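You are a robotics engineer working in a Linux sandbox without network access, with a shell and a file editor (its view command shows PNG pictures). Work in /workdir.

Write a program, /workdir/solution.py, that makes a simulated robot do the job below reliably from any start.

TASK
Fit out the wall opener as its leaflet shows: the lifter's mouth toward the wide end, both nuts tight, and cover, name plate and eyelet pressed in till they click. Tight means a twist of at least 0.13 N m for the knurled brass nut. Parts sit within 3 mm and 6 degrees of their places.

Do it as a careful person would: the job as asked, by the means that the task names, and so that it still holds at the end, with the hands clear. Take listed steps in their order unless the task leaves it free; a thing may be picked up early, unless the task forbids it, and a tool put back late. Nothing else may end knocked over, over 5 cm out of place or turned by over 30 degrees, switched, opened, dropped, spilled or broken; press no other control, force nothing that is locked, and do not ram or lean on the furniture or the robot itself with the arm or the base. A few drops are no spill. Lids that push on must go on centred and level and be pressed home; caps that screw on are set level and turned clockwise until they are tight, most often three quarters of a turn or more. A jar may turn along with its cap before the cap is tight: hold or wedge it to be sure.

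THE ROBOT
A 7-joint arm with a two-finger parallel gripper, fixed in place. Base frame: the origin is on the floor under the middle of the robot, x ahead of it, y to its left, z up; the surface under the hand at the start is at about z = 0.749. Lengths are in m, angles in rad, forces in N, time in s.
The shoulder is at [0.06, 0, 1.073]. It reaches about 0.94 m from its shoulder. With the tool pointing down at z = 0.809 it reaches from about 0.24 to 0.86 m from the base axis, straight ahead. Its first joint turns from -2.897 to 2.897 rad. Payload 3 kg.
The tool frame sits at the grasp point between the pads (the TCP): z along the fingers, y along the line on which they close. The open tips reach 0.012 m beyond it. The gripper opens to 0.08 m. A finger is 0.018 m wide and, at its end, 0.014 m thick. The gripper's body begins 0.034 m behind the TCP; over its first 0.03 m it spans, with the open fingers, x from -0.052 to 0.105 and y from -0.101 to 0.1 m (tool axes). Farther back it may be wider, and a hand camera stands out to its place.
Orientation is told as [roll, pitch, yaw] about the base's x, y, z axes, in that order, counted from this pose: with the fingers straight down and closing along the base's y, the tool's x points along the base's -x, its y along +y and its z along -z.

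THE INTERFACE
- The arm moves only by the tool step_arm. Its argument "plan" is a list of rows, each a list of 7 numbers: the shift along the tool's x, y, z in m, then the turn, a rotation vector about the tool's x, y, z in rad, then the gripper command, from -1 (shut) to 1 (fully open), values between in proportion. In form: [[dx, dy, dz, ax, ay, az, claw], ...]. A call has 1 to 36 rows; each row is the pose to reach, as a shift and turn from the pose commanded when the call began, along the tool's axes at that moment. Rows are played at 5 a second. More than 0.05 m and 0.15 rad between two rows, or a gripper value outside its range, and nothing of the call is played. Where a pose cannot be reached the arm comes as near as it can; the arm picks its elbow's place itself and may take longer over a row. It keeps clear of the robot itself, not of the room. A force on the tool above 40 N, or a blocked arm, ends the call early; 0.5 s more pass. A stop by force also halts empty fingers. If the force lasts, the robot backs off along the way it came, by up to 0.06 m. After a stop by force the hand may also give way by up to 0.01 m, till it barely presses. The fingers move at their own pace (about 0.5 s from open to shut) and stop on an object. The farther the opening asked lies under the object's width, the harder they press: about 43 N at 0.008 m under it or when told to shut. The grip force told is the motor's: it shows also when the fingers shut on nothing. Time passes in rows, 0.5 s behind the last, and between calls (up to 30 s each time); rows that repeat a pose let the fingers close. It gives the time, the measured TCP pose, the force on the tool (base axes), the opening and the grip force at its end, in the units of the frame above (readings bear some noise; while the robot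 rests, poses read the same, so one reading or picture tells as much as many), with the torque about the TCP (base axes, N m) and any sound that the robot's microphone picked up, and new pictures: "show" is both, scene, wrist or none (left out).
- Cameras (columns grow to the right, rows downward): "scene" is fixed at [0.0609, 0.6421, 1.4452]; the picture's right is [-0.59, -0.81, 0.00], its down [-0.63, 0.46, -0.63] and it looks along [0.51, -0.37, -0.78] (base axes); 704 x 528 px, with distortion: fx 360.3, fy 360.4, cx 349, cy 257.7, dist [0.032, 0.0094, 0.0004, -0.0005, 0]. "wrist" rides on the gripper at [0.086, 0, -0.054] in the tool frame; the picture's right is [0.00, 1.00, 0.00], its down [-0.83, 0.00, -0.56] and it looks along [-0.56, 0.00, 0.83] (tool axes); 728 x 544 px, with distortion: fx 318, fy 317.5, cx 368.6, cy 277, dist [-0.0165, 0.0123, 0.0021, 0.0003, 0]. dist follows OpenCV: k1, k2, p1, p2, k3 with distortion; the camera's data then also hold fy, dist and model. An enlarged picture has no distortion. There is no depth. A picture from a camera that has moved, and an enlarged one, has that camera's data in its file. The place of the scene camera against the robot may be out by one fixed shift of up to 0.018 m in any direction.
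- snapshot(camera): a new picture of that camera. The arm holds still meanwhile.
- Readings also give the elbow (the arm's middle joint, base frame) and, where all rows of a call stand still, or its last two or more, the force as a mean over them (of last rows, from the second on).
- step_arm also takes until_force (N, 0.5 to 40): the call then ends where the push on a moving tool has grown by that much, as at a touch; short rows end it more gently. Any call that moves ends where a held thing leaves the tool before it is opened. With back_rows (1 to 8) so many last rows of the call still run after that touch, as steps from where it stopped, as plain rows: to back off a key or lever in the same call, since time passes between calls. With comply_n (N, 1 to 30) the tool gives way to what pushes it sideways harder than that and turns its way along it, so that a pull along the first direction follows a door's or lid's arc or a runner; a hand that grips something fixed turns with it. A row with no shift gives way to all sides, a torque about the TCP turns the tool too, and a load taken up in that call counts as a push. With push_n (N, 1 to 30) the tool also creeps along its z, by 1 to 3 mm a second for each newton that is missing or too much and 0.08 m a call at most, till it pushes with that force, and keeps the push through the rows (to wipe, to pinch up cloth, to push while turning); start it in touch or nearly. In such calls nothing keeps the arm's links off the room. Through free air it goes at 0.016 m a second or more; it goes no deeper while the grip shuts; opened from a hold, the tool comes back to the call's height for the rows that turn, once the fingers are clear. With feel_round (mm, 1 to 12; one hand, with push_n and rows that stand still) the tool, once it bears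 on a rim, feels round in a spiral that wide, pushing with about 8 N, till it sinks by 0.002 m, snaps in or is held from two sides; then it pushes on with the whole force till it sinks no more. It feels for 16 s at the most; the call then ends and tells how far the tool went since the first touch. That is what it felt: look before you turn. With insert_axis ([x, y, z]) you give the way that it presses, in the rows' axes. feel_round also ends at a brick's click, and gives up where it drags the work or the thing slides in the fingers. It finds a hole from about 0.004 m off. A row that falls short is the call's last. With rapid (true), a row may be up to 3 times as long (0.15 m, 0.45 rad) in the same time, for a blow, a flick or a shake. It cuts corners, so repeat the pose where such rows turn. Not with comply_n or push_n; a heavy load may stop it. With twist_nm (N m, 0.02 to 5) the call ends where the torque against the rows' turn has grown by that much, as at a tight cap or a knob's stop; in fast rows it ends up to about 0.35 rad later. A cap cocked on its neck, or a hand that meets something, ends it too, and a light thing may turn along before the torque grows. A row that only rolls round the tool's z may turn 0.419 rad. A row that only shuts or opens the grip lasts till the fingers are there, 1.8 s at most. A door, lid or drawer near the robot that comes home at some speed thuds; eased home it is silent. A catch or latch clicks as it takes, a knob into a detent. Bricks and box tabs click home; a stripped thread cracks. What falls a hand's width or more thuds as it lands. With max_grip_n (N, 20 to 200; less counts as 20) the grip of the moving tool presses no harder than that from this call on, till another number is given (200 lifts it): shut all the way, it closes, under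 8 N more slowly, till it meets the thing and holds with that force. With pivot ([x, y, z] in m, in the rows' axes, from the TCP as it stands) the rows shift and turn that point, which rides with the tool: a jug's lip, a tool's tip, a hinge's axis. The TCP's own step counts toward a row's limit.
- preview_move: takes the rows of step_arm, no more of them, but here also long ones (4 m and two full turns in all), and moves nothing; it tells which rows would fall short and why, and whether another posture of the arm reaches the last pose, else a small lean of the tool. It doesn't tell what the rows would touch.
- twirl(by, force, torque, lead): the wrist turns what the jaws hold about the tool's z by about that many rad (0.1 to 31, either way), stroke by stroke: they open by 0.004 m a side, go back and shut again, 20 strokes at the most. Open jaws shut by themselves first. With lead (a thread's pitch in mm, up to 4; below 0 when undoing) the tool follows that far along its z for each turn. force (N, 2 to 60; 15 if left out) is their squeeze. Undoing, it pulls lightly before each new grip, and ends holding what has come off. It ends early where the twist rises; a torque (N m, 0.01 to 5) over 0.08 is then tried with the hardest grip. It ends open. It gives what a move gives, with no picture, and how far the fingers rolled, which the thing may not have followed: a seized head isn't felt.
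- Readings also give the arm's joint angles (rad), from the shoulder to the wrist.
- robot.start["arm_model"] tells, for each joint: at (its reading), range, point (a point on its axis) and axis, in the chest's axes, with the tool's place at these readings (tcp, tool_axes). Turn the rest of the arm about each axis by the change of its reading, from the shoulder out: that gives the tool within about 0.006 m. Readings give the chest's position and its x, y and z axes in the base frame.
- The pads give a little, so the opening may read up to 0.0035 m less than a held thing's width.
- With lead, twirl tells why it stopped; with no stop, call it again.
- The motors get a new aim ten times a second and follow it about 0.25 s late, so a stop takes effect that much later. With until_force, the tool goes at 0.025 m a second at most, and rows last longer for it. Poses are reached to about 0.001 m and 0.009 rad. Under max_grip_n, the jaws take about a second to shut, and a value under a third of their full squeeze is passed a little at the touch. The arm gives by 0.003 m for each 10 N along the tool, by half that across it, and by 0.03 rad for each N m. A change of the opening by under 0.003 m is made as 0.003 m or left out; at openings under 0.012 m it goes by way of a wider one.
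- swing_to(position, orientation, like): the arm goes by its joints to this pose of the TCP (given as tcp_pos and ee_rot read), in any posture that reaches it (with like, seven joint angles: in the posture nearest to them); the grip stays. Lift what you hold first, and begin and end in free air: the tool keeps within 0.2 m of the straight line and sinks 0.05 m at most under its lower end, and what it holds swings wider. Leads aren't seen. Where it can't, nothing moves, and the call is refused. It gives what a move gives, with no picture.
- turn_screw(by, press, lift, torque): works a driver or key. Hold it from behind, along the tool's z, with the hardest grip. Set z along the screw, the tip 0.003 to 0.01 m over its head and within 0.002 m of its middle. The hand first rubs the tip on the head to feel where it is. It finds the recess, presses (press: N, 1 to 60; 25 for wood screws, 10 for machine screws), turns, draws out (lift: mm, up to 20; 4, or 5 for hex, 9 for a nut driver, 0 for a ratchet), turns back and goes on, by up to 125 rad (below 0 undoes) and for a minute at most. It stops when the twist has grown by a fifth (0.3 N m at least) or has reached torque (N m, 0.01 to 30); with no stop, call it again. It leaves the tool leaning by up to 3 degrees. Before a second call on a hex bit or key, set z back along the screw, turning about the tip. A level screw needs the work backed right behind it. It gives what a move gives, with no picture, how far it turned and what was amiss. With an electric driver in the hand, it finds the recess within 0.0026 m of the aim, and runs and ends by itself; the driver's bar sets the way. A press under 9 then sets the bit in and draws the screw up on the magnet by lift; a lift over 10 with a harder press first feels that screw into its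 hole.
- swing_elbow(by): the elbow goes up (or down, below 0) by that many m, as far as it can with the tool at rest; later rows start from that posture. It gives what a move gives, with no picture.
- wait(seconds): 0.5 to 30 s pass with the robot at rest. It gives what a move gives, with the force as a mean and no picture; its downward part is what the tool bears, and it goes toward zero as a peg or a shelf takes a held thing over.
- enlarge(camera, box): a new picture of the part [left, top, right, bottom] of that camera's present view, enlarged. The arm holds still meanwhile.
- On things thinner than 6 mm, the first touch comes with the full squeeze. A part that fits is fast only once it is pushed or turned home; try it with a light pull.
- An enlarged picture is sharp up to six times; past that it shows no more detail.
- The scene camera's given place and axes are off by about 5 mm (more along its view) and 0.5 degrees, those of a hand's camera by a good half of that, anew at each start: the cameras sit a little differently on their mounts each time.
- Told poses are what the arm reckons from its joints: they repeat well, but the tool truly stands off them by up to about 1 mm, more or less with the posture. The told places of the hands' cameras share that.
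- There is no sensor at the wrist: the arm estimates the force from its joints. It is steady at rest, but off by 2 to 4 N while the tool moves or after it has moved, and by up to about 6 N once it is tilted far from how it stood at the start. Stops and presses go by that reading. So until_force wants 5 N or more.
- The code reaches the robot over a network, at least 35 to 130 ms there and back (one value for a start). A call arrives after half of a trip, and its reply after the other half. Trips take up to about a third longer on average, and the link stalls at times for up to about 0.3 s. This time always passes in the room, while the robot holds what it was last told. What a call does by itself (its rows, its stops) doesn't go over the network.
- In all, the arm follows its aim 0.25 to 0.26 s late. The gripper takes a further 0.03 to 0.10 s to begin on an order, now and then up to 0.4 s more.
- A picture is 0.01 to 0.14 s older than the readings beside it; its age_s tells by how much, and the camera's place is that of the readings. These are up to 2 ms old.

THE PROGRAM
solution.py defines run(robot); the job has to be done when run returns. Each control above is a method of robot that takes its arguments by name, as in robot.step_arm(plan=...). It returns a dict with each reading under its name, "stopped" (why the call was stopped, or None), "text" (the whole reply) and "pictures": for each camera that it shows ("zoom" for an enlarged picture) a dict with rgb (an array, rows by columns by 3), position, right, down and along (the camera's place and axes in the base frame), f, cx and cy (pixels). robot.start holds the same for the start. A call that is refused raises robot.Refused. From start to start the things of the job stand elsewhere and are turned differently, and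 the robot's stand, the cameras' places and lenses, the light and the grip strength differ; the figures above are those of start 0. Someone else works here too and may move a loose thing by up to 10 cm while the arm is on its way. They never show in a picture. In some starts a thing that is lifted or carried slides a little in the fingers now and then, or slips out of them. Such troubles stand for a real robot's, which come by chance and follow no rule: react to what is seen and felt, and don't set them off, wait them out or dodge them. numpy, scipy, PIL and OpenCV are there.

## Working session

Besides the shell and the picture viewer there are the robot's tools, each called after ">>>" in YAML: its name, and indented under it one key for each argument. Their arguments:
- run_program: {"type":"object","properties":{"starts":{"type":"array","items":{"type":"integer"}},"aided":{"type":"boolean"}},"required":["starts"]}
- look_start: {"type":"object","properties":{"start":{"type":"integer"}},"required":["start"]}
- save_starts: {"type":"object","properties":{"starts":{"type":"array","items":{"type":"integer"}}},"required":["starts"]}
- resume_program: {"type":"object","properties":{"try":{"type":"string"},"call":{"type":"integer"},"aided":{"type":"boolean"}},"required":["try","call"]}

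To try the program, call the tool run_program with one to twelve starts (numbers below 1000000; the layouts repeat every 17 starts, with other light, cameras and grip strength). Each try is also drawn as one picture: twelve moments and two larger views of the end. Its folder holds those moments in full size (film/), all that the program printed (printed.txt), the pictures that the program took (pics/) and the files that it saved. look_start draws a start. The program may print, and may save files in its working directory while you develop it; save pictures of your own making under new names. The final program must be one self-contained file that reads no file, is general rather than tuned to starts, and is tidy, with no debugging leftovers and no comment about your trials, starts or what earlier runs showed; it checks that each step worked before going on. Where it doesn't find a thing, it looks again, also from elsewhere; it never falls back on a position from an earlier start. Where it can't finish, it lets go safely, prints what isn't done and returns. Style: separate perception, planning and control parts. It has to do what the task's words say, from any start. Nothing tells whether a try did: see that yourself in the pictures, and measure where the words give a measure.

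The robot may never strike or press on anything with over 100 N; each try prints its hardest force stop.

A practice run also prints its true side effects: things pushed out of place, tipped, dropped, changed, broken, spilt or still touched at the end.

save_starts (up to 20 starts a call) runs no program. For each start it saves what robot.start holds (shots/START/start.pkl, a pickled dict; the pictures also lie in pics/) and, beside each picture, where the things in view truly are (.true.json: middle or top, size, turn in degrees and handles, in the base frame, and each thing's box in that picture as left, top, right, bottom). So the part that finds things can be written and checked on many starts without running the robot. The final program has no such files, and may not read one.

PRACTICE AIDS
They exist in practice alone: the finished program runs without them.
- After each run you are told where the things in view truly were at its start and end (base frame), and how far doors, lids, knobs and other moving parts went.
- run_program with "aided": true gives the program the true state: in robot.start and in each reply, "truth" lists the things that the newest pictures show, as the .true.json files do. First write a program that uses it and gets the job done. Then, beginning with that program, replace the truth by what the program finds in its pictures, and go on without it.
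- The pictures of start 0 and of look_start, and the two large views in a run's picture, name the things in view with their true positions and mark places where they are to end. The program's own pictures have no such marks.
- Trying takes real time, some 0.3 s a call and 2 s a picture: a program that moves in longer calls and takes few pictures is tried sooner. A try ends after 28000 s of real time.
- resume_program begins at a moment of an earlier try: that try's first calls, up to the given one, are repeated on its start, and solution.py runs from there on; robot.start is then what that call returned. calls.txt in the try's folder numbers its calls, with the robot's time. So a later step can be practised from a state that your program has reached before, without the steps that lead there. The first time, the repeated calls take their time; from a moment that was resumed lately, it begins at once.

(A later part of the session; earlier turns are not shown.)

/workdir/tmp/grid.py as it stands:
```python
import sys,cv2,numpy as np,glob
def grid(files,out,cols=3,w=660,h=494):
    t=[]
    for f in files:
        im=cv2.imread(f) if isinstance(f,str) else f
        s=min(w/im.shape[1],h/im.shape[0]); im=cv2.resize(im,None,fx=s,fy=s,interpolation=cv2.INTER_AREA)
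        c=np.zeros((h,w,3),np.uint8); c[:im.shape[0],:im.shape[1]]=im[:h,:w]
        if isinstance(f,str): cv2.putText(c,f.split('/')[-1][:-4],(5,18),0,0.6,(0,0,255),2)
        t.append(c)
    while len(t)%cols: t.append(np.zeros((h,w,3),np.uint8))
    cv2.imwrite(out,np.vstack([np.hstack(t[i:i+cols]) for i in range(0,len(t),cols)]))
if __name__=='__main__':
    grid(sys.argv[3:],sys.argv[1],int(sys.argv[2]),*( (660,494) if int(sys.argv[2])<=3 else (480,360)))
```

```bash
cd /workdir; cat src/q_job.py; cat tmp/spy.py tmp/lib.py tmp/brief.sh
```

```text
class Fitter:
    """Carries out the leaflet's steps."""

    STATIONS = [(0.2, -0.11), (0.0, -0.11), (-0.2, -0.11)]
    EYE_HEIGHT, SAFE_HEIGHT, HOVER = 0.38, 0.2, 0.04
    TOUCH, PRESSES, NUT_SQUEEZE = 7, (18, 32), 35
    ATTEMPTS = 7

    def __init__(self, robot):
        self.arm = Arm(robot)
        self.eyes = Eyes(robot, self.arm)
        self.bench = Bench(robot.start["pictures"]["scene"])
        self.kind = self.grip = self.held = None

    def planner(self, without=None):
        return Planner(self.arm.kinematics, self.bench.terrain(without))

    # ---- Looking around ----

    def travel(self, goal):
        """Take the empty hand to a pose over the top of everything."""
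        arm, safe = self.arm, self.bench.table() + self.SAFE_HEIGHT
        if arm.pose[2, 3] < safe - 5 * MM:
            arm.move(raised(arm.pose, safe - arm.pose[2, 3]), 0.04)
        above = raised(goal, max(0.0, safe - goal[2, 3]))
        if not (arm.swing(above) or arm.move(above)) or not (above[2, 3] == goal[2, 3] or arm.move(goal, 0.04)):
            raise Setback("the arm did not get to its place")

    def overlook(self, point):
        """Put the camera high over a point on the bench."""
        kinematics = self.arm.kinematics
        for pitch, winding in itertools.product((34, 24, 12, 0), (0, 180, 90, -90)):
            hand = pose_of(yaw=kinematics.azimuth(pose_of(point)) + winding * DEG, pitch=pitch * DEG)
            hand[:3, 3] = point - apply(hand @ self.eyes.mount, (0, 0, self.EYE_HEIGHT))
            if kinematics.slack(hand) > 0.03 and kinematics.posture(hand) is not None:
                self.travel(hand)
                if self.arm.opening < FULL_OPENING - MM:
                    self.arm.set_opening(FULL_OPENING)
                return
        raise Setback("no view of that place can be reached")

    def stations(self):
        return [apply(self.bench.plaque, (x, y, -PLAQUE_HEIGHT)) for x, y in self.STATIONS]

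    def survey(self, tried):
        """Measure the plaque, the parts and all that stands near them from three stations."""
        arm, bench, shots = self.arm, self.bench, []
        for station in self.stations():
            self.overlook(station)
            if self.eyes.mount_support < 0.85:
                self.eyes.calibrate()
            centre = arm.aim
            shots.append([self.eyes.snapshot()])
            for bearing in arm.kinematics.azimuth(centre) + np.array([135, -135]) * DEG:
                arm.move(shifted(centre, 0.035 * np.array([np.cos(bearing), np.sin(bearing), 0])))
                shots[-1].append(self.eyes.snapshot())
        for view in sum(shots, []):
            view.pose = view.hand @ self.eyes.mount
        if not bench.measure_plaque([views[0] for views in shots]):
            raise Setback("the plaque is not in sight")
        sightings = [sighting for views in (shots[1], shots[0], shots[2]) for sighting in bench.note_parts(views[0])]
        bench.note_standing(shots, sightings)

    def locate(self, kind):
        """Find a loose part of a kind: where it was last seen, and then from all the stations."""
        bench = self.bench
        known = sorted((other for other in bench.loose if other.kind is kind), key=lambda other: -other.score)
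        for point in [other.pose[:3, 3] for other in known[:2]] + self.stations():
            self.overlook(point)
            for sighting in bench.note_parts(self.eyes.snapshot(bench.fitted())):
                found = sighting.kind is kind and self.inspect(sighting, 5 * MM)
                if found:
                    return found
        raise Setback(f"no {kind.name} is in sight")

    def inspect(self, sighting, span):
        kind = sighting.kind
        view = self.eyes.zoom(apply(sighting.pose, (0, 0, kind.height / 2)), kind.radius + span + 8 * MM,
                              self.bench.fitted())
        return self.bench.confirm(view, sighting, span)

    # ---- Taking and carrying ----

    def take(self, seat):
        """Grip the part for a seat; returns its transfer and whether that ends at the seat."""
        arm, bench, kind = self.arm, self.bench, seat.kind
        sighting = self.locate(kind)
        for _ in range(3):
            transfer, direct = self.planner(sighting).next_transfer(seat, bench.plaque, sighting.pose)
            if transfer.grip is None:
                raise Setback(f"the {kind.name} cannot be reached")
            log('PLAN', seat.name, direct, transfer.grip, round(transfer.cost, 1), 'lean', round(np.arcsin(-transfer.pick[2, 0]) / DEG))  #DEV
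            self.travel(raised(transfer.pick, self.HOVER))
            arm.set_opening(transfer.grip.opening)
            planned, sighting = sighting, self.inspect(sighting, 12 * MM)
            if sighting is None:
                raise Setback(f"the {kind.name} is no longer where it was")
            change = sighting.pose @ inverse(planned.pose)
            if flat_distance(sighting.pose, planned.pose) < 5 * MM and abs(yaw_of(change)) < 5 * DEG:
                self.grasp(sighting, transfer.grip, change @ transfer.pick)
                return transfer, direct
        raise Setback(f"the {kind.name} does not stay in its place")

    def grasp(self, sighting, grip, pick):
        arm, kind = self.arm, sighting.kind
        arm.move(raised(pick, kind.height + 3 * MM), 0.01)
        if arm.push(kind.height + 3 * MM, 9):
            raise Setback(f"the fingers met something beside the {kind.name}")
        arm.set_opening(0.0)
        if abs(arm.gap - grip.width + 1.5 * MM) > 3.5 * MM:
            arm.set_opening(grip.opening)
            raise Setback(f"the fingers did not close on the {kind.name}")
        self.kind, self.grip = kind, grip
        self.held = inverse(raised(pick, arm.pose[2, 3] - pick[2, 3])) @ sighting.pose
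        self.bench.loose.remove(sighting)

    def check_hold(self):
        if self.arm.gap < self.grip.width - 6 * MM:
            self.held = None
            self.bench.loose.append(Sighting(self.kind, pose_of((*self.arm.pose[:2, 3], self.bench.table()))))
            raise Setback(f"the {self.kind.name} slipped out of the fingers")

    def held_height(self):
        """How high the held part's underside is over the plaque's top."""
        return self.bench.height(self.arm.pose @ self.held)

    def carry(self, goal):
        """Lift the held part as little as will do and take it to the hand pose `goal`."""
        arm = self.arm
        load = apply(self.held, np.vstack([solid.points for solid in self.kind.shape.solids]))
        route = self.planner().route(arm.aim, goal, arm.turn_to(goal), self.grip.width, load)
        arrived = arm.play(path(arm.aim, route[0], 0.0, 0.015) + route + path(route[-1], goal, 0.0, 0.015) + [goal])
        self.check_hold()
        if not arrived:
            raise Setback(f"the arm was stopped while it carried the {self.kind.name}")

    def let_go(self, opening):
        self.arm.relax()
        self.arm.set_opening(opening)
        self.held = None
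        self.arm.rise(self.HOVER)

    def set_down(self, drop):
        """Lower the held part by `drop` at most, till it stands, and leave it there."""
        self.arm.push(drop, 6)
        self.check_hold()
        self.bench.loose.append(Sighting(self.kind, pose_of((*(self.arm.pose @ self.held)[:2, 3], self.bench.table()), yaw_of(self.arm.pose @ self.held))))
        self.let_go(self.grip.opening)

    def park(self, place):
        """Stand the held part on the bench at the hand pose `place`."""
        self.carry(raised(place, 12 * MM))
        self.set_down(14 * MM)

    def free_hand(self):
        """Put down whatever is held, on a free spot if one can be reached, and lift the hand clear."""
        arm, bench = self.arm, self.bench
        with contextlib.suppress(Setback):
            if self.held is not None:
                place = self.planner().parking(self.kind, bench.plaque, arm.pose, self.held, self.grip.opening)
                if place is not None:
                    self.park(place)
        with contextlib.suppress(Setback):
            if self.held is not None:
                self.set_down(self.held_height() + PLAQUE_HEIGHT + 2 * MM)
            arm.rise(self.HOVER)

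    # ---- Seating ----

    def line_up(self, seat):
        """Bring the held part to hover over its seat, by pictures that show both."""
        arm, bench, kind = self.arm, self.bench, seat.kind
        hover = max(seat.mouth, 0) + Planner.HEADROOM
        for _ in range(5):
            part = arm.pose @ self.held
            view = self.eyes.zoom(apply(part, (0, 0, -6 * MM)), max(55 * MM, kind.radius + 15 * MM), bench.fitted())
            part, support = find_held(view, kind, arm.pose, part)
            view.blockers.append((kind.shape, part))
            if support < 0.25 or not bench.follow_plaque(view):
                raise Setback(f"the {kind.name} and its seat cannot be made out")
            self.held = inverse(arm.pose) @ part
            goal = seat.pose(bench.plaque, hover)
            yaws = yaw_of(part) + np.array([0, -8, 8, -20, 20, -40, 40]) * DEG if kind.is_round else [yaw_of(goal)]
            goals = [pose_of(goal[:3, 3], yaw) @ inverse(self.held) for yaw in yaws]
            miss = twist_of(inverse(goals[0]) @ arm.pose)
            near = np.linalg.norm(miss[:3]) < 3.5 * MM and np.abs(miss[3:]).max() < 3 * DEG
            planner = None if near else self.planner()
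            goal = next((goal for goal in goals
                         if near or planner.allows(raised(goal, seat.mouth - hover), self.grip.width)), None)
            if goal is None:
                raise Setback(f"the {kind.name} has slid too far in the fingers")
            arm.move(goal, 0.01)
            self.check_hold()
            if near:
                return
        raise Setback(f"the {kind.name} does not stay put in the fingers")

    def enter(self, seat):
        """Lower the held part into its seat, feeling round for the way in where it meets the rim."""
        arm, kind = self.arm, seat.kind
        end = seat.mouth - 1.5 * MM if kind is MAGNET else seat.home - 4 * MM
        inside = seat.mouth + (2 if kind is MAGNET else -3) * MM
        for _ in range(3):
            self.line_up(seat)
            clicks = arm.clicks
            arm.push(self.held_height() - end, self.TOUCH)
            log('depth', round(self.held_height() * 1e3, 1), arm.clicks - clicks)  #DEV
            at_rim = inside < self.held_height() < seat.mouth + 2.5 * MM
            felt = at_rim and arm.clicks == clicks and kind is not MAGNET and arm.feel_round(9)
            log('felt', felt, round(self.held_height() * 1e3, 1), arm.clicks - clicks) if at_rim else 0  #DEV
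            self.check_hold()
            if felt or arm.clicks > clicks or self.held_height() < inside:
                return
            arm.rise(max(seat.mouth, 0) + Planner.HEADROOM - self.held_height(), 0.01)
            self.check_hold()
        raise Setback(f"the {seat.name} did not go into its seat")

    def press(self, clicks):
        """Press down, harder each time, till more than so many clicks have been heard."""
        for force in self.PRESSES:
            if self.arm.clicks == clicks:
                self.arm.push(22 * MM, force)
                log('pressed', force, round(self.arm.pose[2, 3] * 1e3, 1), self.arm.clicks - clicks)  #DEV

    def place(self, seat):
        """Fetch a seat's part, by way of a new grip where that is needed, and put it in."""
        arm = self.arm
        for _ in range(3):
            transfer, direct = self.take(seat)
            if direct:
                break
            self.park(transfer.place)
        else:
            raise Setback(f"no grip was found that can seat the {seat.name}")
        hover = max(seat.mouth, 0) + Planner.HEADROOM
        self.carry(raised(transfer.place, hover - self.bench.height(transfer.place @ self.held)))
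        clicks = arm.clicks
        self.enter(seat)
        if seat.clicks:
            self.press(clicks)
        elif seat.kind is LIFTER:
            arm.push(max(0.0, self.held_height()) + 6 * MM, 12)
        elif seat.kind is NUT:
            axis = arm.aim @ self.held
            axis = pose_of(axis[:3, 3])
            arm.turn_about(axis, self.planner().free_turn(arm.aim, axis))
        self.let_go(STROKE_OPENING if seat.kind is NUT else self.grip.opening)

    # ---- Checking and finishing ----

    def examine(self, seat):
        """The pose of the part in the seat under the hand, or None if the seat is empty."""
        bench, kind = self.bench, seat.kind
        middle = seat.pose(bench.plaque, seat.home + kind.height / 2)[:3, 3]
        return bench.find_at(self.eyes.zoom(middle, max(60 * MM, kind.radius + 25 * MM), bench.fitted()), seat)

    def hover_over(self, hand, opening):
        """Take the empty hand to hover over a planned pose."""
        if hand is None:
            raise Setback("the hand cannot get at the seat")
        self.travel(raised(hand, self.HOVER))
        self.arm.set_opening(opening)

    def poke(self, seat):
        """Press the part in a seat down with the tips of the shut fingers."""
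        arm = self.arm
        self.hover_over(self.planner().fingertips_on(seat, self.bench.plaque), 0.0)
        arm.push(self.HOVER + 4 * MM, self.TOUCH)
        if seat.clicks:
            self.press(arm.clicks)
        else:
            arm.feel_round(9)
        arm.rise(self.HOVER)
        arm.set_opening(2 * seat.kind.inner_radius + 20 * MM)

    def run_down(self, axis, stroke, height):
        """Turn a nut down from a height over its home; tells whether it was then felt to be tight.

        The fingers squeeze so that they slip on the knurl at two to three times the twist asked for.
        The arm's sense of twist is noisy, so it has to stop several strokes in a row; and as such a
        stop jerks the nut back a little, plain strokes come last."""
        arm = self.arm

        def turn(height, **options):
            if not arm.regrip(raised(stroke.start, max(height, 0.0)), axis, self.NUT_SQUEEZE) or arm.gap < 15 * MM:
                raise Setback("the fingers lost the nut")
            arm.turn_about(axis, stroke.angle, **options)

        for level in np.arange(height, -NUT_PITCH, -NUT_PITCH * stroke.angle / (2 * np.pi)):
            turn(level)
        twist, stops = float(np.clip(0.007 * arm.squeeze, 0.15, 0.25)), 0
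        for _ in range(round(4 * np.pi / stroke.angle)):
            turn(0.0, twist_nm=twist)
            stops = stops + 1 if "torque" in arm.stopped else 0
            log('test', stops)  #DEV
            if stops == 3:
                turn(0.0)
                turn(0.0)
                return True
        return False

    def tighten(self, seat):
        """Take hold of the nut on a stud and turn it till it is tight."""
        arm, bench = self.arm, self.bench
        planned = seat.pose(bench.plaque, seat.home)
        stroke = self.planner().best_stroke(planned)
        self.hover_over(stroke and stroke.start, STROKE_OPENING)
        nut = self.examine(seat)
        if nut is None:
            raise Setback(f"the {seat.name} is not on its stud")
        axis = seat.pose(bench.plaque, seat.home)
        start = axis @ inverse(planned) @ stroke.start
        left = np.clip(bench.height(nut) - seat.home, 0, 7 * MM)
        arm.move(raised(start, left + 16 * MM), 0.01)
        if arm.push(16 * MM, 9):
            raise Setback(f"the fingers met something beside the {seat.name}")
        tight = self.run_down(axis, replace(stroke, start=start), left)
        self.let_go(STROKE_OPENING)
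        if not tight:
            raise Setback(f"the {seat.name} did not come tight")

    def fit(self, seat, tried):
        """One attempt at a step of the leaflet, going on from what earlier attempts have left."""
        arm, bench = self.arm, self.bench
        clicks, part = arm.clicks, None
        if tried:
            self.hover_over(self.planner().fingertips_on(seat, bench.plaque), FULL_OPENING)
            part = self.examine(seat)
        if part is None:
            self.place(seat)
            part = self.examine(seat)
        if seat.clicks and arm.clicks > clicks:
            return
        if part is None:
            raise Setback(f"the {seat.name} is not in its seat")
        if seat.kind is NUT:
            self.tighten(seat)
        elif seat.clicks or not bench.is_home(seat, part):
            self.poke(seat)
        else:
            return
        part = self.examine(seat)
        if arm.clicks == clicks and (part is None or not bench.is_home(seat, part)):
            raise Setback(f"the {seat.name} is not all the way home")

    def persist(self, step, *arguments):
        """Try a step till it works, freeing the hand after each setback; tells whether it did."""
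        for tried in range(self.ATTEMPTS):
            try:
                step(*arguments, tried)
                return True
            except Setback as setback:
                print(f"Setback: {setback}.")
                self.free_hand()
        return False


def run(robot):
    fitter = Fitter(robot)
    if fitter.persist(fitter.survey):
        for seat in LEAFLET:
            if not fitter.persist(fitter.fit, seat):
                break
            fitter.bench.seated.append(seat)
    with contextlib.suppress(Setback):
        fitter.overlook(fitter.bench.plaque[:3, 3])
        fitter.eyes.snapshot()  #DEV
    left = [seat.name for seat in LEAFLET if seat not in fitter.bench.seated]
    print(f"Not done: {', '.join(left)}." if left else "The wall opener is fitted out.")


import pickle, builtins, time as _time
_LOG=open('log.txt','w')
def log(*a): builtins.print(*a,file=_LOG,flush=True)
def keep(tag,**k): SPY.data[-1].setdefault('kept',{})[tag]=k
def print(*a): log('PRINT',*a); builtins.print(*a)
_KNOWN={'stopped','text','clock','tcp_pos','ee_rot','contact_force','mean force','ft_torque','finger_gap','grip_force','joint angles','elbow','chest position','chest axes','pictures','truth',"joints allow a turn about the tool's z of"}
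class Spy:
    def __init__(s,robot):
        s._r=robot; s.start=robot.start; s.Refused=robot.Refused; s.n=0; s.last={k:v for k,v in robot.start.items() if k!='pictures'}; s.data=[]; s.truth=robot.start.get('truth')
    def __getattr__(s,name):
        f=getattr(s._r,name)
        def call(**k):
            try: o=f(**k)
            except s._r.Refused as e: log('   REFUSED',name,e); raise
            s.n+=1
            if o.get('truth'): s.truth=o['truth']
            if name in('snapshot','enlarge'):
                p=dict(list(o['pictures'].values())[0]); p['rgb']=cv2.imencode('.png',p['rgb'])[1]
                s.data.append(dict(n=s.n,cam=k['camera'],pic=p,o=s.last,truth=o.get('truth'))); log('   #%d'%s.n,name,k.get('camera'),k.get('box',''),'pic',len(s.data)-1)
            elif 'tcp_pos' in o:
                s.last={k:v for k,v in o.items() if k!='pictures'}
                log('   #%d'%s.n,name[:5],len(k.get('plan',[])),{a:b for a,b in k.items() if a not in('plan','position','orientation','like')} or '',o['clock'],o['tcp_pos'],np.round(np.array(o['ee_rot'])/DEG,1),'F',np.round(o.get('mean force',o['contact_force']),1),'Tz',o['ft_torque'][2],o['finger_gap'],o['grip_force'],np.round(o['joint angles'],1) if name!='step_arm' or len(k['plan'])>7 else '',(o['stopped'] or '')[:90],{a:str(b)[:60] for a,b in o.items() if a not in _KNOWN and not a.startswith('stopped')} or '')
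            return o
        return call
_run=run
def run(robot):
    global SPY
    SPY=Spy(robot); t=_time.process_time()
    try: _run(SPY)
    finally: pickle.dump(dict(data=SPY.data,start=robot.start),open('data.pkl','wb')); log('cpu',_time.process_time()-t)
import sys,glob,pickle,json,os; sys.path.insert(0,'/workdir/tmp')
for _f in sorted(glob.glob('/workdir/src/[a-y]_*.py')): exec(compile(open(_f).read(),_f,'exec'))
from grid import grid
def keep(*a,**k): pass
def log(*a): pass
def draw(v,shape,pose,col=(0,0,255),im=None):
    im=v.rgb[...,::-1].copy() if im is None else im
    rows,px,n,s=v.edges(shape,inverse(v.pose)@pose)
    for p in px: cv2.circle(im,tuple(np.round(p*16).astype(int)),20,col,-1,cv2.LINE_AA,4)
    return im
np.set_printoptions(suppress=True,linewidth=170)
def hand(d): r,p,y=d['o']['ee_rot']; return pose_of(d['o']['tcp_pos'],y,p,r)
def load(r):
    r=r if r.startswith('runs') else glob.glob(f'/workdir/runs/{r}')[0]
    Z=pickle.load(open(r+'/data.pkl','rb'))
    for d in Z['data']: d['pic']['rgb']=cv2.imdecode(d['pic']['rgb'],1)
    return Z['data'],Z['start']
NAMES={'pot magnet':'magnet','walnut magnet cover':'cover','green name plate':'name plate','brass hanging eyelet':'eyelet','hooded iron lifter':'lifter','knurled brass nut':'nut'}
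def mount_of(D,s):
    d=[d for d in D if d['pic']['f']>400][0]
    m=inverse(hand(dict(o=s)))@told_pose(s['pictures']['wrist']); v=View(d['pic'],m)
    F,sc=search_pose(v,FINGER_MARKS,[np.eye(4)],shift_grid(np.eye(3),[7*MM]*3,0.7*MM),0.7*MM)
    F,su=fit_pose([v],FINGER_MARKS,F,[2*MM]*3+[0]*3)
    return inverse(F)@m,su
def wview(d,m): H=hand(d); return View(d['pic'],H@m,[(finger_shape(d['o']['finger_gap']),H)])
def truth_plaque(D):
    t=[t for d in D for t in d['truth'] or [] if t['name']=='opener plaque'][0]; return pose_of((*t['centre'][:2],0.7688),t['yaw']*DEG)
def rebuild(r):
    D,s=load(r); m,su=mount_of(D,s)
    V=[wview(d,m) for d in D if d['pic']['f']<400][:9]; shots=[V[0:3],V[3:6],V[6:9]]
    b=Bench(s['pictures']['scene']); b.measure_plaque([v[0] for v in shots])
    sg=[x for vs in (shots[1],shots[0],shots[2]) for x in b.note_parts(vs[0])]
    b.note_standing(shots,sg)
    return D,s,m,b,Kinematics(s)
def show_terrain(T,out):
    h=(np.clip((T.heights-T.table)/0.08,0,1)*255).astype(np.uint8)
    im=cv2.applyColorMap(cv2.resize(h[300:2100,300:2100],None,fx=.5,fy=.5,interpolation=cv2.INTER_NEAREST),cv2.COLORMAP_TURBO)[::-1]
    if out: cv2.imwrite(out,im)
    return im
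#!/bin/bash
# compact view of a run's log
for r in "$@"; do echo "== $r"; grep -h '^PLAN\|^depth\|^felt\|^pressed\|^seated\|^strokes\|^test\|^PRINT\|^cpu\|REFUSED' /workdir/runs/$r/log.txt | sed -E 's/Grip\(width=([0-9.]+).*yaw=([-0-9.]{1,4})[0-9]*, x=([-0-9.]+), y=([-0-9.]+).*play=([0-9.]+).*\)\)/w\1 yaw\2 x\3 y\4 p\5/' | tr '\n' ';' | sed 's/PLAN/\nPLAN/g; s/  */ /g; s/\[ /[/g'; echo; done
```

```bash
cd /workdir; ls runs | tr '\n' ' '; echo; grep -c "slipped out" runs/*/log.txt | grep -v ':0'; grep -l "left the tool\|leaves the tool\|left the" runs/*/log.txt | head -20; for f in runs/*/log.txt; do grep -h -o "held thing[^{]*\|has left[^{]*" $f | head -1; done | sort | uniq -c
```

```text
002_start1 003_start0 004_start0 005_start1 006_start1 007_start0 007_start8 008_start0 009_start0 010_start0 011_start0 012_start0 013_start0 014_start17 014_start18 014_start20 014_start21 014_start25 014_start29 014_start32 015_start0 016_start0 016_start12 016_start2 016_start5 017_start5 018_start2 019_start12 020_start0 020_start13 020_start2 020_start3 020_start6 020_start7 021_start0 022_start12 022_start13 022_start3 022_start35 022_start38 022_start42 022_start43 022_start44 022_start45 022_start48 022_start49 022_start50 
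runs/016_start12/log.txt:1
runs/016_start5/log.txt:1
runs/020_start2/log.txt:1
runs/020_start7/log.txt:2
runs/022_start12/log.txt:3
runs/016_start12/log.txt
runs/016_start5/log.txt
runs/020_start2/log.txt
runs/020_start7/log.txt
runs/022_start12/log.txt
      1 held thing left the tool; the commanded pose is 
      1 held thing left the tool; the commanded pose is  
      2 held thing left the tool; the commanded pose is now the measured on 
      1 held thing left the tool; the commanded pose is now the measured one 
```

```bash
cd /workdir; ls runs/022_start12 runs/022_start12/film | head -40; grep -n "PRINT\|PLAN\|thud\|heard" runs/022_start12/log.txt | cut -c1-260 | head -60
```

```text
runs/022_start12:
calls.txt
data.pkl
film
film.png
log.txt
pics
printed.txt
solution.py

runs/022_start12/film:
00_0s.png
01_53s.png
02_79s.png
03_118s.png
04_170s.png
05_240s.png
06_302s.png
07_421s.png
08_581s.png
09_759s.png
10_842s.png
11_958s.png
30:PLAN magnet True Grip(width=0.025, tips=0.0058, yaw=0.0, x=0.0, y=0.0, cost=0.0, play=0.011, leans=(-0.17453292519943295, 0.17453292519943295)) 0.0 lean 0
59:PLAN cover True Grip(width=0.039799999999999995, tips=0.0075, yaw=0.0, x=0.0, y=0.0, cost=0.0, play=0.011, leans=(-0.2792526803190927, 0.7853981633974483)) 0.0 lean 0
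74:   #52 step_ 12 {'until_force': 7} 96.1 [0.4918, 0.6291, 0.7839] [  0.    0.  114.1] F [ 0.4 -0.8  1.7] Tz 0.14 0.0378 25.9 [ 0.9  1.1  0.1  1.1 -0.1  0.9 -1. ] stopped in row 12: the force on the tool changed by as much as was asked; the commanded po {'hea
88:PLAN name plate True Grip(width=0.026000000000000002, tips=0.0075, yaw=1.5707963267948966, x=0.0, y=0.0, cost=0.0, play=0.011, leans=(-0.2792526803190927, 0.7853981633974483)) 2.4 lean -15
107:   #73 step_ 13 {'until_force': 32} 134.1 [0.5483, 0.6315, 0.7861] [  0.1 -15.1  90.1] F [-2.  -2.4  5. ] Tz 0.29 0.0248 26.0 [ 1.   1.1 -0.2  1.1  0.5  0.7 -0.9] stopped in row 12: the force on the tool changed by as much as was asked; the commanded po {'
127:PLAN eyelet True Grip(width=0.024, tips=0.0095, yaw=0.0, x=0.0, y=0.0, cost=0.0, play=0.011, leans=(-0.2792526803190927, 0.7853981633974483)) 0.0 lean 0
137:PRINT Setback: the eyelet slipped out of the fingers.
155:PRINT Setback: the eyelet cannot be reached.
172:PRINT Setback: the eyelet cannot be reached.
189:PRINT Setback: the eyelet cannot be reached.
206:PRINT Setback: the eyelet cannot be reached.
229:PLAN eyelet True Grip(width=0.024, tips=0.0095, yaw=0.0, x=0.0, y=0.0, cost=0.0, play=0.011, leans=(-0.2792526803190927, 0.7853981633974483)) 0.0 lean 0
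264:   #177 step_ 13 {'until_force': 32} 315.4 [0.3221, 0.6309, 0.7894] [0.0e+00 1.0e-01 1.2e+02] F [ 0.1 -4.6  6.7] Tz 0.1 0.0 20.6 [ 1.1  0.8  0.1  1.6 -0.1  0.7 -0.9] stopped in row 10: the force on the tool changed by as much as was asked; the commanded po
278:PLAN lifter True Grip(width=0.04, tips=0.0075, yaw=0, x=0.002, y=0.0, cost=0.0, play=0.011, leans=(-0.2792526803190927, 0.7853981633974483)) 0.3 lean 0
288:PRINT Setback: the lifter slipped out of the fingers.
303:PLAN lifter True Grip(width=0.04, tips=0.0075, yaw=0, x=0.002, y=0.0, cost=0.0, play=0.011, leans=(-0.2792526803190927, 0.7853981633974483)) 0.3 lean 0
333:PLAN first nut True Grip(width=0.0206, tips=0.0075, yaw=0.0, x=0.0, y=0.0, cost=0.0, play=0.011, leans=(-0.2792526803190927, 0.7853981633974483)) 0.3 lean 0
343:PRINT Setback: the nut slipped out of the fingers.
358:PLAN first nut True Grip(width=0.0206, tips=0.0075, yaw=0.0, x=0.0, y=0.0, cost=0.0, play=0.011, leans=(-0.2792526803190927, 0.7853981633974483)) 0.1 lean 0
518:PLAN second nut True Grip(width=0.0206, tips=0.0075, yaw=0.0, x=0.0, y=0.0, cost=0.0, play=0.011, leans=(-0.2792526803190927, 0.7853981633974483)) 0.3 lean 0
551:PRINT Setback: the second nut is not in its seat.
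573:PRINT Setback: no nut is in sight.
594:PRINT Setback: no nut is in sight.
615:PRINT Setback: no nut is in sight.
636:PRINT Setback: no nut is in sight.
657:PRINT Setback: no nut is in sight.
678:PRINT Setback: no nut is in sight.
682:PRINT Not done: second nut.
```

```bash
cd /workdir; tmp/brief.sh $(ls runs | grep '^022\|^021\|^020') | sed 's/test //g' | grep -i "nut\|==" | cut -c1-260 | sed -E 's/w0.0206 yaw0.0 x0.0 y0.0//'
```

```text
== 020_start0
PLAN first nut True  p0.011 0.1 lean 0;depth 13.3 0;felt False 13.1 0;PRINT Setback: the nut has slid too far in the fingers.;seated [0.7 -0.7 5. -23.5 8.6 0. ] 0.2 0.27 0.36;
PLAN first nut True  p0.011 0.1 lean 0;depth 13.0 0;felt True 12.8 0;seated [-0. -0.1 6.5 9.3 -7.3 -0. ] 0.73 0.71 1.0;seated [0.8 0.6 7.9 4.3 11.7 -0. ] 0.8 0.96 1.0;strokes 0.25 1.06 62 62 62 62 62 62 62 32* 62 45* 27* 62 51* 62 62 62
PLAN second nut True  p0.011 0.1 lean 0;depth 13.1 0;felt True 13.0 0;seated [-0.7 0.6 5.7 24.3 0.7 -0. ] 0.74 0.67 1.0;seated [-0.1 0.1 6.2 11.2 -9.4 -0. ] 0.78 0.78 1.0;strokes 0.25 0.27 70 70 70 70 70 70 70 9* 70 70 70 22* 70 70 70 7
== 020_start13
PLAN lifter False w0.026000000000000002 yaw-1.5 x0.0 y0.0 p0.011 7.3 lean 36;PRINT Setback: the fingers did not close on the lifter.;PRINT Not done: lifter, first nut, second nut.;cpu 83.314290126;
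== 020_start2
PLAN first nut True  p0.011 0.1 lean 0;PRINT Setback: the nut slipped out of the fingers.;seated [0.7 -0.8 4.4 23.5 -13.9 -0. ] 0.2 0.26 0.35;
PLAN first nut True  p0.011 0.1 lean 0;depth 12.8 0;felt True 11.7 0;seated [0. -0. 6.4 12.8 -15.1 -0. ] 0.77 0.82 1.0;seated [0.8 0.6 7.6 -2.1 13.2 -0. ] 0.76 0.97 1.0;strokes 0.16 1.08 62 62 40* 8* 62 62 62 62 18* 62 34* 41* 62 62 62 
PLAN second nut True  p0.011 0.1 lean 0;depth 12.4 0;felt True 9.9 0;seated [0.7 -0.7 7.9 -4.4 1.1 -0. ] 0.77 0.82 1.0;seated [-0.7 0. 5.5 8.8 3.3 -0. ] 0.73 0.84 1.0;strokes 0.16 -0.42 47* 70 70 70 70 70 70 70 70 70 70 24* 70 70 70 39*
== 020_start3
PLAN magnet True w0.025 yaw0.0 x0.0 y0.0 p0.011 3.2 lean -8;PRINT Setback: the magnet is no longer where it was.;PRINT Not done: magnet, cover, name plate, eyelet, lifter, first nut, second nut.;cpu 80.448152425;
== 020_start6
PLAN first nut True  p0.011 0.6 lean 0;depth 13.1 0;felt True 13.1 0;seated [0.7 -0.7 7.2 -1.2 -8.2 0. ] 0.77 0.78 1.0;seated [0.8 0.6 7.7 -4.8 24.7 0. ] 0.79 0.95 1.0;strokes 0.16 1.05 62 62 62 14* 62 62 62 62 62 62 62 62 62 62 62 62 6
PLAN second nut True  p0.011 0.6 lean 0;depth 12.2 0;felt True 12.0 0;seated [-0.1 -0. 6.4 5.8 -15.5 0. ] 0.78 0.85 1.0;seated [-0.7 -0.1 5.3 9.5 4.8 0. ] 0.79 0.74 1.0;strokes 0.16 -0.77 70 70 70 57* 70 70 70 70 70 70 70 70 70 70 70 70
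== 020_start7
PLAN first nut True  p0.011 0.6 lean 0;PRINT Setback: the nut slipped out of the fingers.;seated [0.7 -0.7 4.9 -18.3 0.9 -0. ] 0.22 0.22 0.37;
PLAN first nut True  p0.011 0.0 lean 0;PRINT Setback: the nut slipped out of the fingers.;seated [0.7 -0.7 5.2 -13.8 -10.9 0. ] 0.22 0.25 0.35;
PLAN first nut True  p0.011 0.1 lean 0;depth 12.6 0;felt True 11.4 0;seated [-0. -0. 6.9 25. -12.9 -0. ] 0.76 0.79 1.0;seated [-0.6 0. 6.7 -4.9 15.2 0. ] 0.77 0.96 1.0;strokes 0.18 0.86 60 15* 60 60 60 47* 60 60 60 12* 60 60 60 60 60 60
PLAN second nut True  p0.011 2.8 lean -15;depth 13.4 0;felt True 13.3 0;seated [0. -0.7 7.6 0.8 4.9 0. ] 0.79 0.89 1.0;seated [-0.6 -0. 6.3 4.2 8.7 0. ] 0.72 0.73 1.0;strokes 0.18 0.31 64 64 64 64 34* 64 64 64 64 64 64 64 64 17* 64 64 6
== 021_start0
== 022_start12
PLAN first nut True  p0.011 0.3 lean 0;PRINT Setback: the nut slipped out of the fingers.;seated [-0.4 -0.2 10.5 25.8 -18. -0. ] 0.04 0.17 0.52;
PLAN first nut True  p0.011 0.1 lean 0;depth 12.5 0;felt True 11.5 0;seated [-0.2 0.1 6.5 6.6 -1.1 0. ] 0.7 0.83 1.0;seated [-0.1 0.2 6.9 -9. -4.3 0. ] 0.76 0.92 1.0;1;2;3;seated [-0.1 -0. 0.7 1.1 -23.5 -0. ] 0.74 0.65 1.0;
PLAN second nut True  p0.011 0.3 lean 0;depth 9.4 0;seated [-0.1 -0.1 0.1 15. -13.8 0. ] 0.09 0.25 0.54;PRINT Setback: the second nut is not in its seat.;seated [0. -0.1 -1.2 1.8 0.1 -0. ] -0.03 0.14 1.0;PRINT Setback: no nut is in sigh
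== 022_start13
PLAN cover True w0.039799999999999995 yaw0.0 x0.0 y0.0 p0.011 0.0 lean 0;PRINT Setback: the cover is no longer where it was.;seated [0.1 -0.5 4. 14.1 -0.3 -0. ] 0.21 0.13 0.5;PRINT Setback: no view of that place can be reached.;seated [0. -0.3 5.1 11.9 -3.5 0.
== 022_start3
PLAN first nut True  p0.011 0.2 lean 0;depth 13.0 0;felt True 12.3 0;seated [0.2 0.1 6.2 -9.6 8.3 -0. ] 0.7 0.53 1.0;seated [0.5 -0. 7.1 -2.8 12.7 0. ] 0.78 0.89 1.0;1;2;3;seated [-0.1 -0.1 0.4 0.8 -0.3 0. ] 0.72 0.64 1.0;
PLAN second nut True  p0.011 0.7 lean 0;depth 12.0 0;felt True 11.6 0;seated [0.1 -0.2 6.7 -7.7 -7. 0. ] 0.76 0.85 1.0;seated [-0.2 0. 5.8 15.2 -11.6 -0. ] 0.75 0.83 1.0;1;0;0;1;2;3;seated [0.1 0. 0.6 -6.5 -0.5 -0. ] 0.78 0.94 1.0;PRINT
== 022_start35
PRINT Setback: the magnet cannot be reached.;seated [0.2 -0.1 2.2 5.9 40.3 0. ] 0.46 0.44 0.1;PRINT Setback: the magnet cannot be reached.;seated [0.2 -0.1 2.2 12.8 35.9 -0. ] 0.47 0.44 0.1;PRINT Setback: the magnet cannot be reached.;seated [0.2 -0.1 2.2 13.7
== 022_start38
== 022_start42
PLAN first nut True  p0.011 5.6 lean -15;depth 13.5 0;felt True 12.3 0;seated [0.3 -0.1 6.6 4.2 2.9 0. ] 0.78 0.86 1.0;seated [0.4 0.2 6.7 -9.3 8.1 -0. ] 0.73 0.93 1.0;1;2;3;seated [0. -0.1 0.5 -0.9 -9.3 -0. ] 0.74 0.74 1.0;
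PLAN second nut True  p0.011 7.1 lean 29;depth 12.1 0;felt True 12.0 0;seated [-0.4 0. 6.4 0.8 -7.7 0. ] 0.6 0.85 1.0;seated [0.2 0.1 6.5 0.7 2.9 0. ] 0.7 0.83 1.0;1;2;3;seated [0.2 -0.1 0.7 6.4 4.8 -0. ] 0.7 0.84 1.0;PRINT The wall ope
== 022_start43
PLAN magnet True w0.025 yaw0.0 x0.0 y0.0 p0.011 0.0 lean 0;PRINT Setback: the fingers did not close on the magnet.;PRINT Not done: magnet, cover, name plate, eyelet, lifter, first nut, second nut.;cpu 51.511896706;
== 022_start44
== 022_start45
PLAN first nut True  p0.011 0.1 lean 0;depth 12.3 0;felt False 11.5 0;depth 13.9 0;felt True 12.4 0;seated [0.2 -0.1 6.5 2.7 -27.6 0. ] 0.75 0.95 1.0;seated [0.4 0.2 7. -9.8 11.5 -0. ] 0.78 0.97 1.0;1;2;3;seated [-0.1 -0.2 0.6 0.4 -5.9 
PLAN second nut True  p0.011 1.7 lean 0;depth 12.3 0;felt True 12.5 0;seated [-0. -0.1 6.4 0.7 -0.9 0. ] 0.75 0.85 1.0;seated [-0.1 0. 5.8 8. -15. -0. ] 0.74 0.78 1.0;1;2;3;seated [-0.1 -0.1 0.5 -5.7 2.2 -0. ] 0.78 0.9 1.0;PRINT The wal
== 022_start48
PLAN magnet True w0.025 yaw0.0 x0.0 y0.0 p0.011 0.0 lean 0;PRINT Setback: the fingers did not close on the magnet.;PRINT Not done: magnet, cover, name plate, eyelet, lifter, first nut, second nut.;cpu 55.485279094999996;
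== 022_start49
PLAN first nut True  p0.011 0.3 lean 0;depth 11.5 0;felt True 11.2 0;seated [-0. 0.2 6.6 2.8 6.5 -0. ] 0.72 0.95 1.0;seated [-0.2 0. 7. 1.9 0.5 -0. ] 0.77 0.99 1.0;1;2;3;seated [-0.2 -0.2 0.2 8.1 -33.3 0. ] 0.7 0.71 1.0;
PLAN second nut True  p0.011 0.3 lean 0;depth 12.4 0;felt True 12.2 0;seated [0. -0.1 6.3 16.7 -8.6 0. ] 0.81 0.79 1.0;seated [0.1 0.2 7. 1.3 3.5 0. ] 0.73 0.94 1.0;0;1;0;0;1;2;3;seated [0.1 -0.1 0.5 6. -8.6 0. ] 0.83 0.88 1.0;PRINT The
== 022_start50
PLAN first nut False  p0.011 3.5 lean 29;
PLAN first nut True  p0.011 0.4 lean 0;depth 12.4 0;felt True 12.1 0;seated [0. -0.1 6.9 -11.8 -9.1 -0. ] 0.74 0.88 1.0;seated [0.1 0.2 6.9 3.8 -10.7 0. ] 0.71 0.88 1.0;1;2;0;1;2;3;seated [0. -0.1 1. -6.8 -22.9 0. ] 0.71 0.78 1.0;
PLAN second nut True  p0.011 0.7 lean 0;depth 12.3 0;felt True 11.6 0;seated [0.1 -0.1 6.5 -4.2 -4.4 0. ] 0.73 0.88 1.0;seated [-0.2 0. 5.8 13. -12. -0. ] 0.73 0.89 1.0;1;2;3;seated [0. -0.1 0.7 -9.2 0.1 0. ] 0.77 0.92 1.0;PRINT The walgrep: /workdir/runs/021_start0/log.txt: No such file or directory
```

```bash
cd /workdir; sed -n 333,345p runs/022_start12/log.txt | cut -c1-200; sed -n 500,560p runs/022_start12/log.txt | cut -c1-220
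```

```text
PLAN first nut True Grip(width=0.0206, tips=0.0075, yaw=0.0, x=0.0, y=0.0, cost=0.0, play=0.011, leans=(-0.2792526803190927, 0.7853981633974483)) 0.3 lean 0
   #224 swing 0  393.5 [0.4719, 0.4599, 0.9398] [ 1.000e-01 -1.000e-01  1.082e+02] F [ 0.5 -0.2  0.7] Tz 0.17 0.0799 0.0 [ 0.9  0.4 -0.   1.9  0.   0.8 -1.1]  
   #225 step_ 5  395.0 [0.4729, 0.4592, 0.8004] [ -0.2   0.  107.8] F [1.3 0.2 0.7] Tz -0.03 0.0799 0.0   
   #226 step_ 2 {'max_grip_n': 200} 396.4 [0.4729, 0.4592, 0.8004] [ -0.2   0.  107.8] F [1.3 0.2 0.7] Tz -0.02 0.032 0.2   
   #227 enlarge wrist [271, 229, 463, 373] pic 67
confirm [('eyelet', [0.4707, 0.4563, 0.7402], np.float64(-0.0), 0.37, 1.0), ('nut', [0.4715, 0.4594, 0.7402], np.float64(-0.0), 0.89, 1.0)]
   #228 step_ 4  398.0 [0.4718, 0.4594, 0.7801] [ -0.2   0.  107.8] F [ 0.6 -1.4 -0.2] Tz 0.09 0.032 0.1   
   #229 step_ 12 {'until_force': 9} 400.9 [0.4721, 0.4597, 0.7598] [ -0.2   0.  107.8] F [ 0.3 -0.8  0. ] Tz 0.16 0.032 0.0 [ 0.8  0.7 -0.   1.9  0.   0.5 -1. ]  
   #230 step_ 2 {'max_grip_n': 200} 402.1 [0.4722, 0.4597, 0.7597] [  0.3   0.  107.8] F [ 0.6 -0.3  0.1] Tz 0.1 0.0194 25.8   
   #231 step_ 19  406.9 [0.4393, 0.6308, 0.8146] [-0.2  0.2 30.6] F [ 1.  -0.4  0.4] Tz 0.08 0.0 20.1 [ 1.2  0.9 -0.2  1.3  0.2  0.9  0.4] stopped in row 18: the held thing left the tool; the commande
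PRINT Setback: the nut slipped out of the fingers.
   #232 step_ 4  408.2 [0.4394, 0.6307, 0.8545] [-0.2  0.2 30.6] F [ 1.3 -0.1  0.1] Tz 0.16 0.0 20.4   
   #233 step_ 4  410.9 [0.4396, 0.6306, 0.9403] [-0.2  0.2 30.6] F [ 0.3 -1.9  0.5] Tz 0.09 0.0 20.2   
   #370 step_ 8  777.4 [0.4409, 0.6292, 0.7946] [  0.3   0.  150.6] F [ 0.6 -1.2 -0.7] Tz 0.23 0.0202 26.1 [ 1.2  1.  -0.2  1.3  0.2  0.9 -1.7]  
   #371 step_ 2 {'max_grip_n': 200} 778.4 [0.4409, 0.6292, 0.7946] [  0.3   0.  150.6] F [ 0.7 -0.2 -1.1] Tz 0.14 0.027 0.0   
   #372 step_ 4  779.8 [0.4408, 0.6294, 0.8342] [  0.3   0.  150.6] F [ 0.3 -0.5 -1.1] Tz 0.05 0.027 0.0   
   #373 enlarge wrist [175, 159, 556, 444] pic 75
follow [-0.36  0.43 -0.06  0.    0.   -8.89] 0.87
seated [ -0.1  -0.    0.7   1.1 -23.5  -0. ] 0.74 0.65 1.0
   #374 step_ 4  781.4 [0.44, 0.6291, 0.9409] [  0.2   0.  150.6] F [ 0.8 -0.4 -0.4] Tz 0.11 0.027 0.1   
   #375 swing 0  784.1 [0.4197, 0.5986, 1.0293] [-1.000e-01  3.410e+01 -1.212e+02] F [-0.6  1.6 -1.2] Tz 0.09 0.027 0.0 [ 1.   0.3  0.   2.  -0.   0.2 -3.1]  
   #376 step_ 2 {'max_grip_n': 200} 785.5 [0.4189, 0.5994, 1.0289] [-1.000e-01  3.410e+01 -1.212e+02] F [ 0.2  0.8 -0.9] Tz 0.14 0.0799 0.0   
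   #377 snapshot wrist  pic 76
seen [('nut', [0.449, 0.591, 0.769], 0.54)]
   #378 enlarge wrist [335, 260, 456, 350] pic 77
confirm [('eyelet', [0.4496, 0.5914, 0.7691], np.float64(-0.0), 0.32, 1.0), ('nut', [0.4496, 0.5912, 0.7691], np.float64(-0.0), 0.4, 1.0)]
   #379 swing 0  786.9 [0.4257, 0.5625, 1.0575] [-1.00e-01  3.40e+01 -1.23e+02] F [ 0.8  0.7 -1.2] Tz 0.04 0.0799 0.1 [ 1.   0.2  0.   2.1  0.   0.3 -3.1]  
   #380 snapshot wrist  pic 78
seen [('nut', [0.45, 0.592, 0.769], 0.59)]
   #381 enlarge wrist [311, 232, 432, 322] pic 79
confirm [('eyelet', [0.4491, 0.5919, 0.7691], np.float64(-0.0), 0.3, 1.0), ('nut', [0.4493, 0.5925, 0.7691], np.float64(-0.0), 0.47, 1.0)]
PLAN second nut True Grip(width=0.0206, tips=0.0075, yaw=0.0, x=0.0, y=0.0, cost=0.0, play=0.011, leans=(-0.2792526803190927, 0.7853981633974483)) 0.3 lean 0
   #382 swing 0  792.2 [0.4495, 0.5928, 0.9396] [  0.2   0.2 113.9] F [1.5 0.4 0.1] Tz -0.02 0.0799 0.1 [ 1.   0.6  0.   1.5 -0.   1.  -1. ]  
   #383 step_ 4  793.6 [0.449, 0.5928, 0.8287] [0.00e+00 1.00e-01 1.14e+02] F [ 1.9 -0.3  0.4] Tz 0.06 0.0799 0.0   
   #384 step_ 2 {'max_grip_n': 200} 794.9 [0.4493, 0.5929, 0.8291] [0.00e+00 1.00e-01 1.14e+02] F [ 2.  -0.4  0.4] Tz 0.04 0.0313 0.0   
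   #385 enlarge wrist [270, 228, 463, 372] pic 80
confirm [('eyelet', [0.4486, 0.59, 0.7691], np.float64(-0.0), 0.37, 1.0), ('nut', [0.4486, 0.5925, 0.7691], np.float64(-0.0), 0.51, 1.0)]
   #386 step_ 4  796.5 [0.4486, 0.5927, 0.8088] [0.00e+00 1.00e-01 1.14e+02] F [ 1.1 -0.2  1.2] Tz 0.09 0.0313 0.2   
   #387 step_ 12 {'until_force': 9} 799.4 [0.4488, 0.5928, 0.7886] [0.00e+00 1.00e-01 1.14e+02] F [ 0.9  1.  -0.5] Tz 0.06 0.0313 0.0 [ 1.   0.9  0.   1.5 -0.   0.8 -1. ]  
   #388 step_ 2 {'max_grip_n': 200} 800.6 [0.4485, 0.593, 0.7887] [-1.00e-01 -2.00e-01  1.14e+02] F [ 0.7  0.7 -0.6] Tz 0.06 0.0202 25.9   
   #389 step_ 18  805.5 [0.3683, 0.6304, 0.8149] [ 0.1 -0.2 35.8] F [ 1.2 -0.6 -0.6] Tz 0.15 0.0202 25.7 [ 1.3  0.8 -0.2  1.6  0.2  0.8  0.4]  
   #390 enlarge wrist [158, 191, 573, 501] pic 81
held firm [ 0.2 -0.4 -0.   0.   0.  -0. ] 0.33
held slid [-3.500e+00 -3.000e-01  1.000e-01 -0.000e+00 -4.767e+02  0.000e+00] 0.49
follow [-0.09  0.   -0.22  0.    0.   -2.6 ] 0.82
   #391 step_ 6  808.5 [0.3707, 0.632, 0.8125] [ 0.1 27.4 33. ] F [ 1.  -0.8 -0.2] Tz 0.07 0.0202 26.0   
   #392 enlarge wrist [161, 216, 568, 520] pic 82
held firm [-0.2  0.2 -0.   0.   0.   0. ] 0.53
held slid [-4.200e+00  2.000e-01 -3.900e+00 -0.000e+00  3.084e+02  0.000e+00] 0.8
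follow [-0.02 -0.07 -0.03  0.    0.    3.56] 0.87
   #393 step_ 4  811.1 [0.3733, 0.6332, 0.8182] [-0.1  9.6 32.1] F [ 0.2 -0.7 -2. ] Tz 0.16 0.0202 26.8   
   #394 enlarge wrist [163, 185, 568, 487] pic 83
held firm [-0.1  0.  -0.   0.   0.   0. ] 0.47
held slid [   1.     0.9    7.3    0.  -257.3   -0. ] 0.5
follow [ 0.13  0.37 -0.09  0.    0.   -1.92] 0.91
   #395 step_ 2  812.3 [0.3729, 0.6341, 0.8178] [-0.1  9.7 32.1] F [ 0.2 -0.6 -1.5] Tz 0.06 0.0202 26.4   
   #396 step_ 14 {'until_force': 7} 815.2 [0.373, 0.6343, 0.8011] [-0.1  9.7 32.1] F [ 0.3 -1.6  1. ] Tz 0.05 0.0202 26.0 [ 1.2  0.9 -0.2  1.3  0.3  1.   0.4] stopped in row 12: the force on the tool changed by as much a
depth 9.4 0
   #397 step_ 9  818.5 [0.3733, 0.6274, 0.8013] [ -0.1   9.8 -35.7] F [ 0.7  0.  -0.7] Tz 0.08 0.0202 26.3 [ 1.3  0.8 -0.3  1.6  0.5  0.8  1.4]  
   #398 step_ 2 {'max_grip_n': 200} 819.7 [0.3731, 0.6275, 0.8013] [ -0.1   9.8 -36.2] F [ 0.4  0.2 -0.5] Tz 0.1 0.027 0.0   
   #399 step_ 4  821.0 [0.3736, 0.6271, 0.8415] [ -0.1   9.8 -36.2] F [ 0.7  0.2 -2.8] Tz 0.08 0.027 0.0   
   #400 enlarge wrist [186, 163, 545, 431] pic 84
follow [ 0.15 -0.35  0.04  0.    0.   -0.54] 0.83
seated [ -0.1  -0.1   0.1  15.  -13.8   0. ] 0.09 0.25 0.54
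PRINT Setback: the second nut is not in its seat.
   #401 step_ 4  822.7 [0.3724, 0.6272, 0.8808] [ -0.1   9.8 -36.1] F [ 0.3  0.4 -2.1] Tz 0.11 0.027 0.0   
   #402 step_ 3  825.2 [0.3732, 0.627, 0.9397] [ -0.2   9.9 -36.2] F [ 0.5 -0.6 -0.8] Tz -0.08 0.027 0.1   
   #403 swing 0  829.2 [0.3691, 0.6307, 0.9403] [ 0.000e+00 -1.000e-01  1.195e+02] F [ 2.1  0.  -1.1] Tz 0.04 0.027 0.0 [ 1.1  0.6  0.   1.5 -0.   1.  -1. ]  
   #404 step_ 4  830.5 [0.3681, 0.6296, 0.8439] [ 0.000e+00 -1.000e-01  1.194e+02] F [ 0.9 -1.3  0. ] Tz 0.13 0.027 0.1   
   #405 step_ 2 {'max_grip_n': 200} 831.9 [0.3681, 0.6297, 0.8435] [ 0.000e+00 -1.000e-01  1.194e+02] F [ 1.6 -1.1  0.3] Tz 0.16 0.0799 0.0   
   #406 enlarge wrist [185, 154, 545, 423] pic 85
follow [ 0.08  0.19 -0.11  0.    0.    2.73] 0.86
seated [ 0.  -0.1 -1.2  1.8  0.1 -0. ] -0.03 0.14 1.0
   #407 step_ 4  833.5 [0.3686, 0.6297, 0.9396] [ 0.000e+00 -1.000e-01  1.194e+02] F [ 2.2  0.4 -0.2] Tz 0.14 0.0799 0.1   
```

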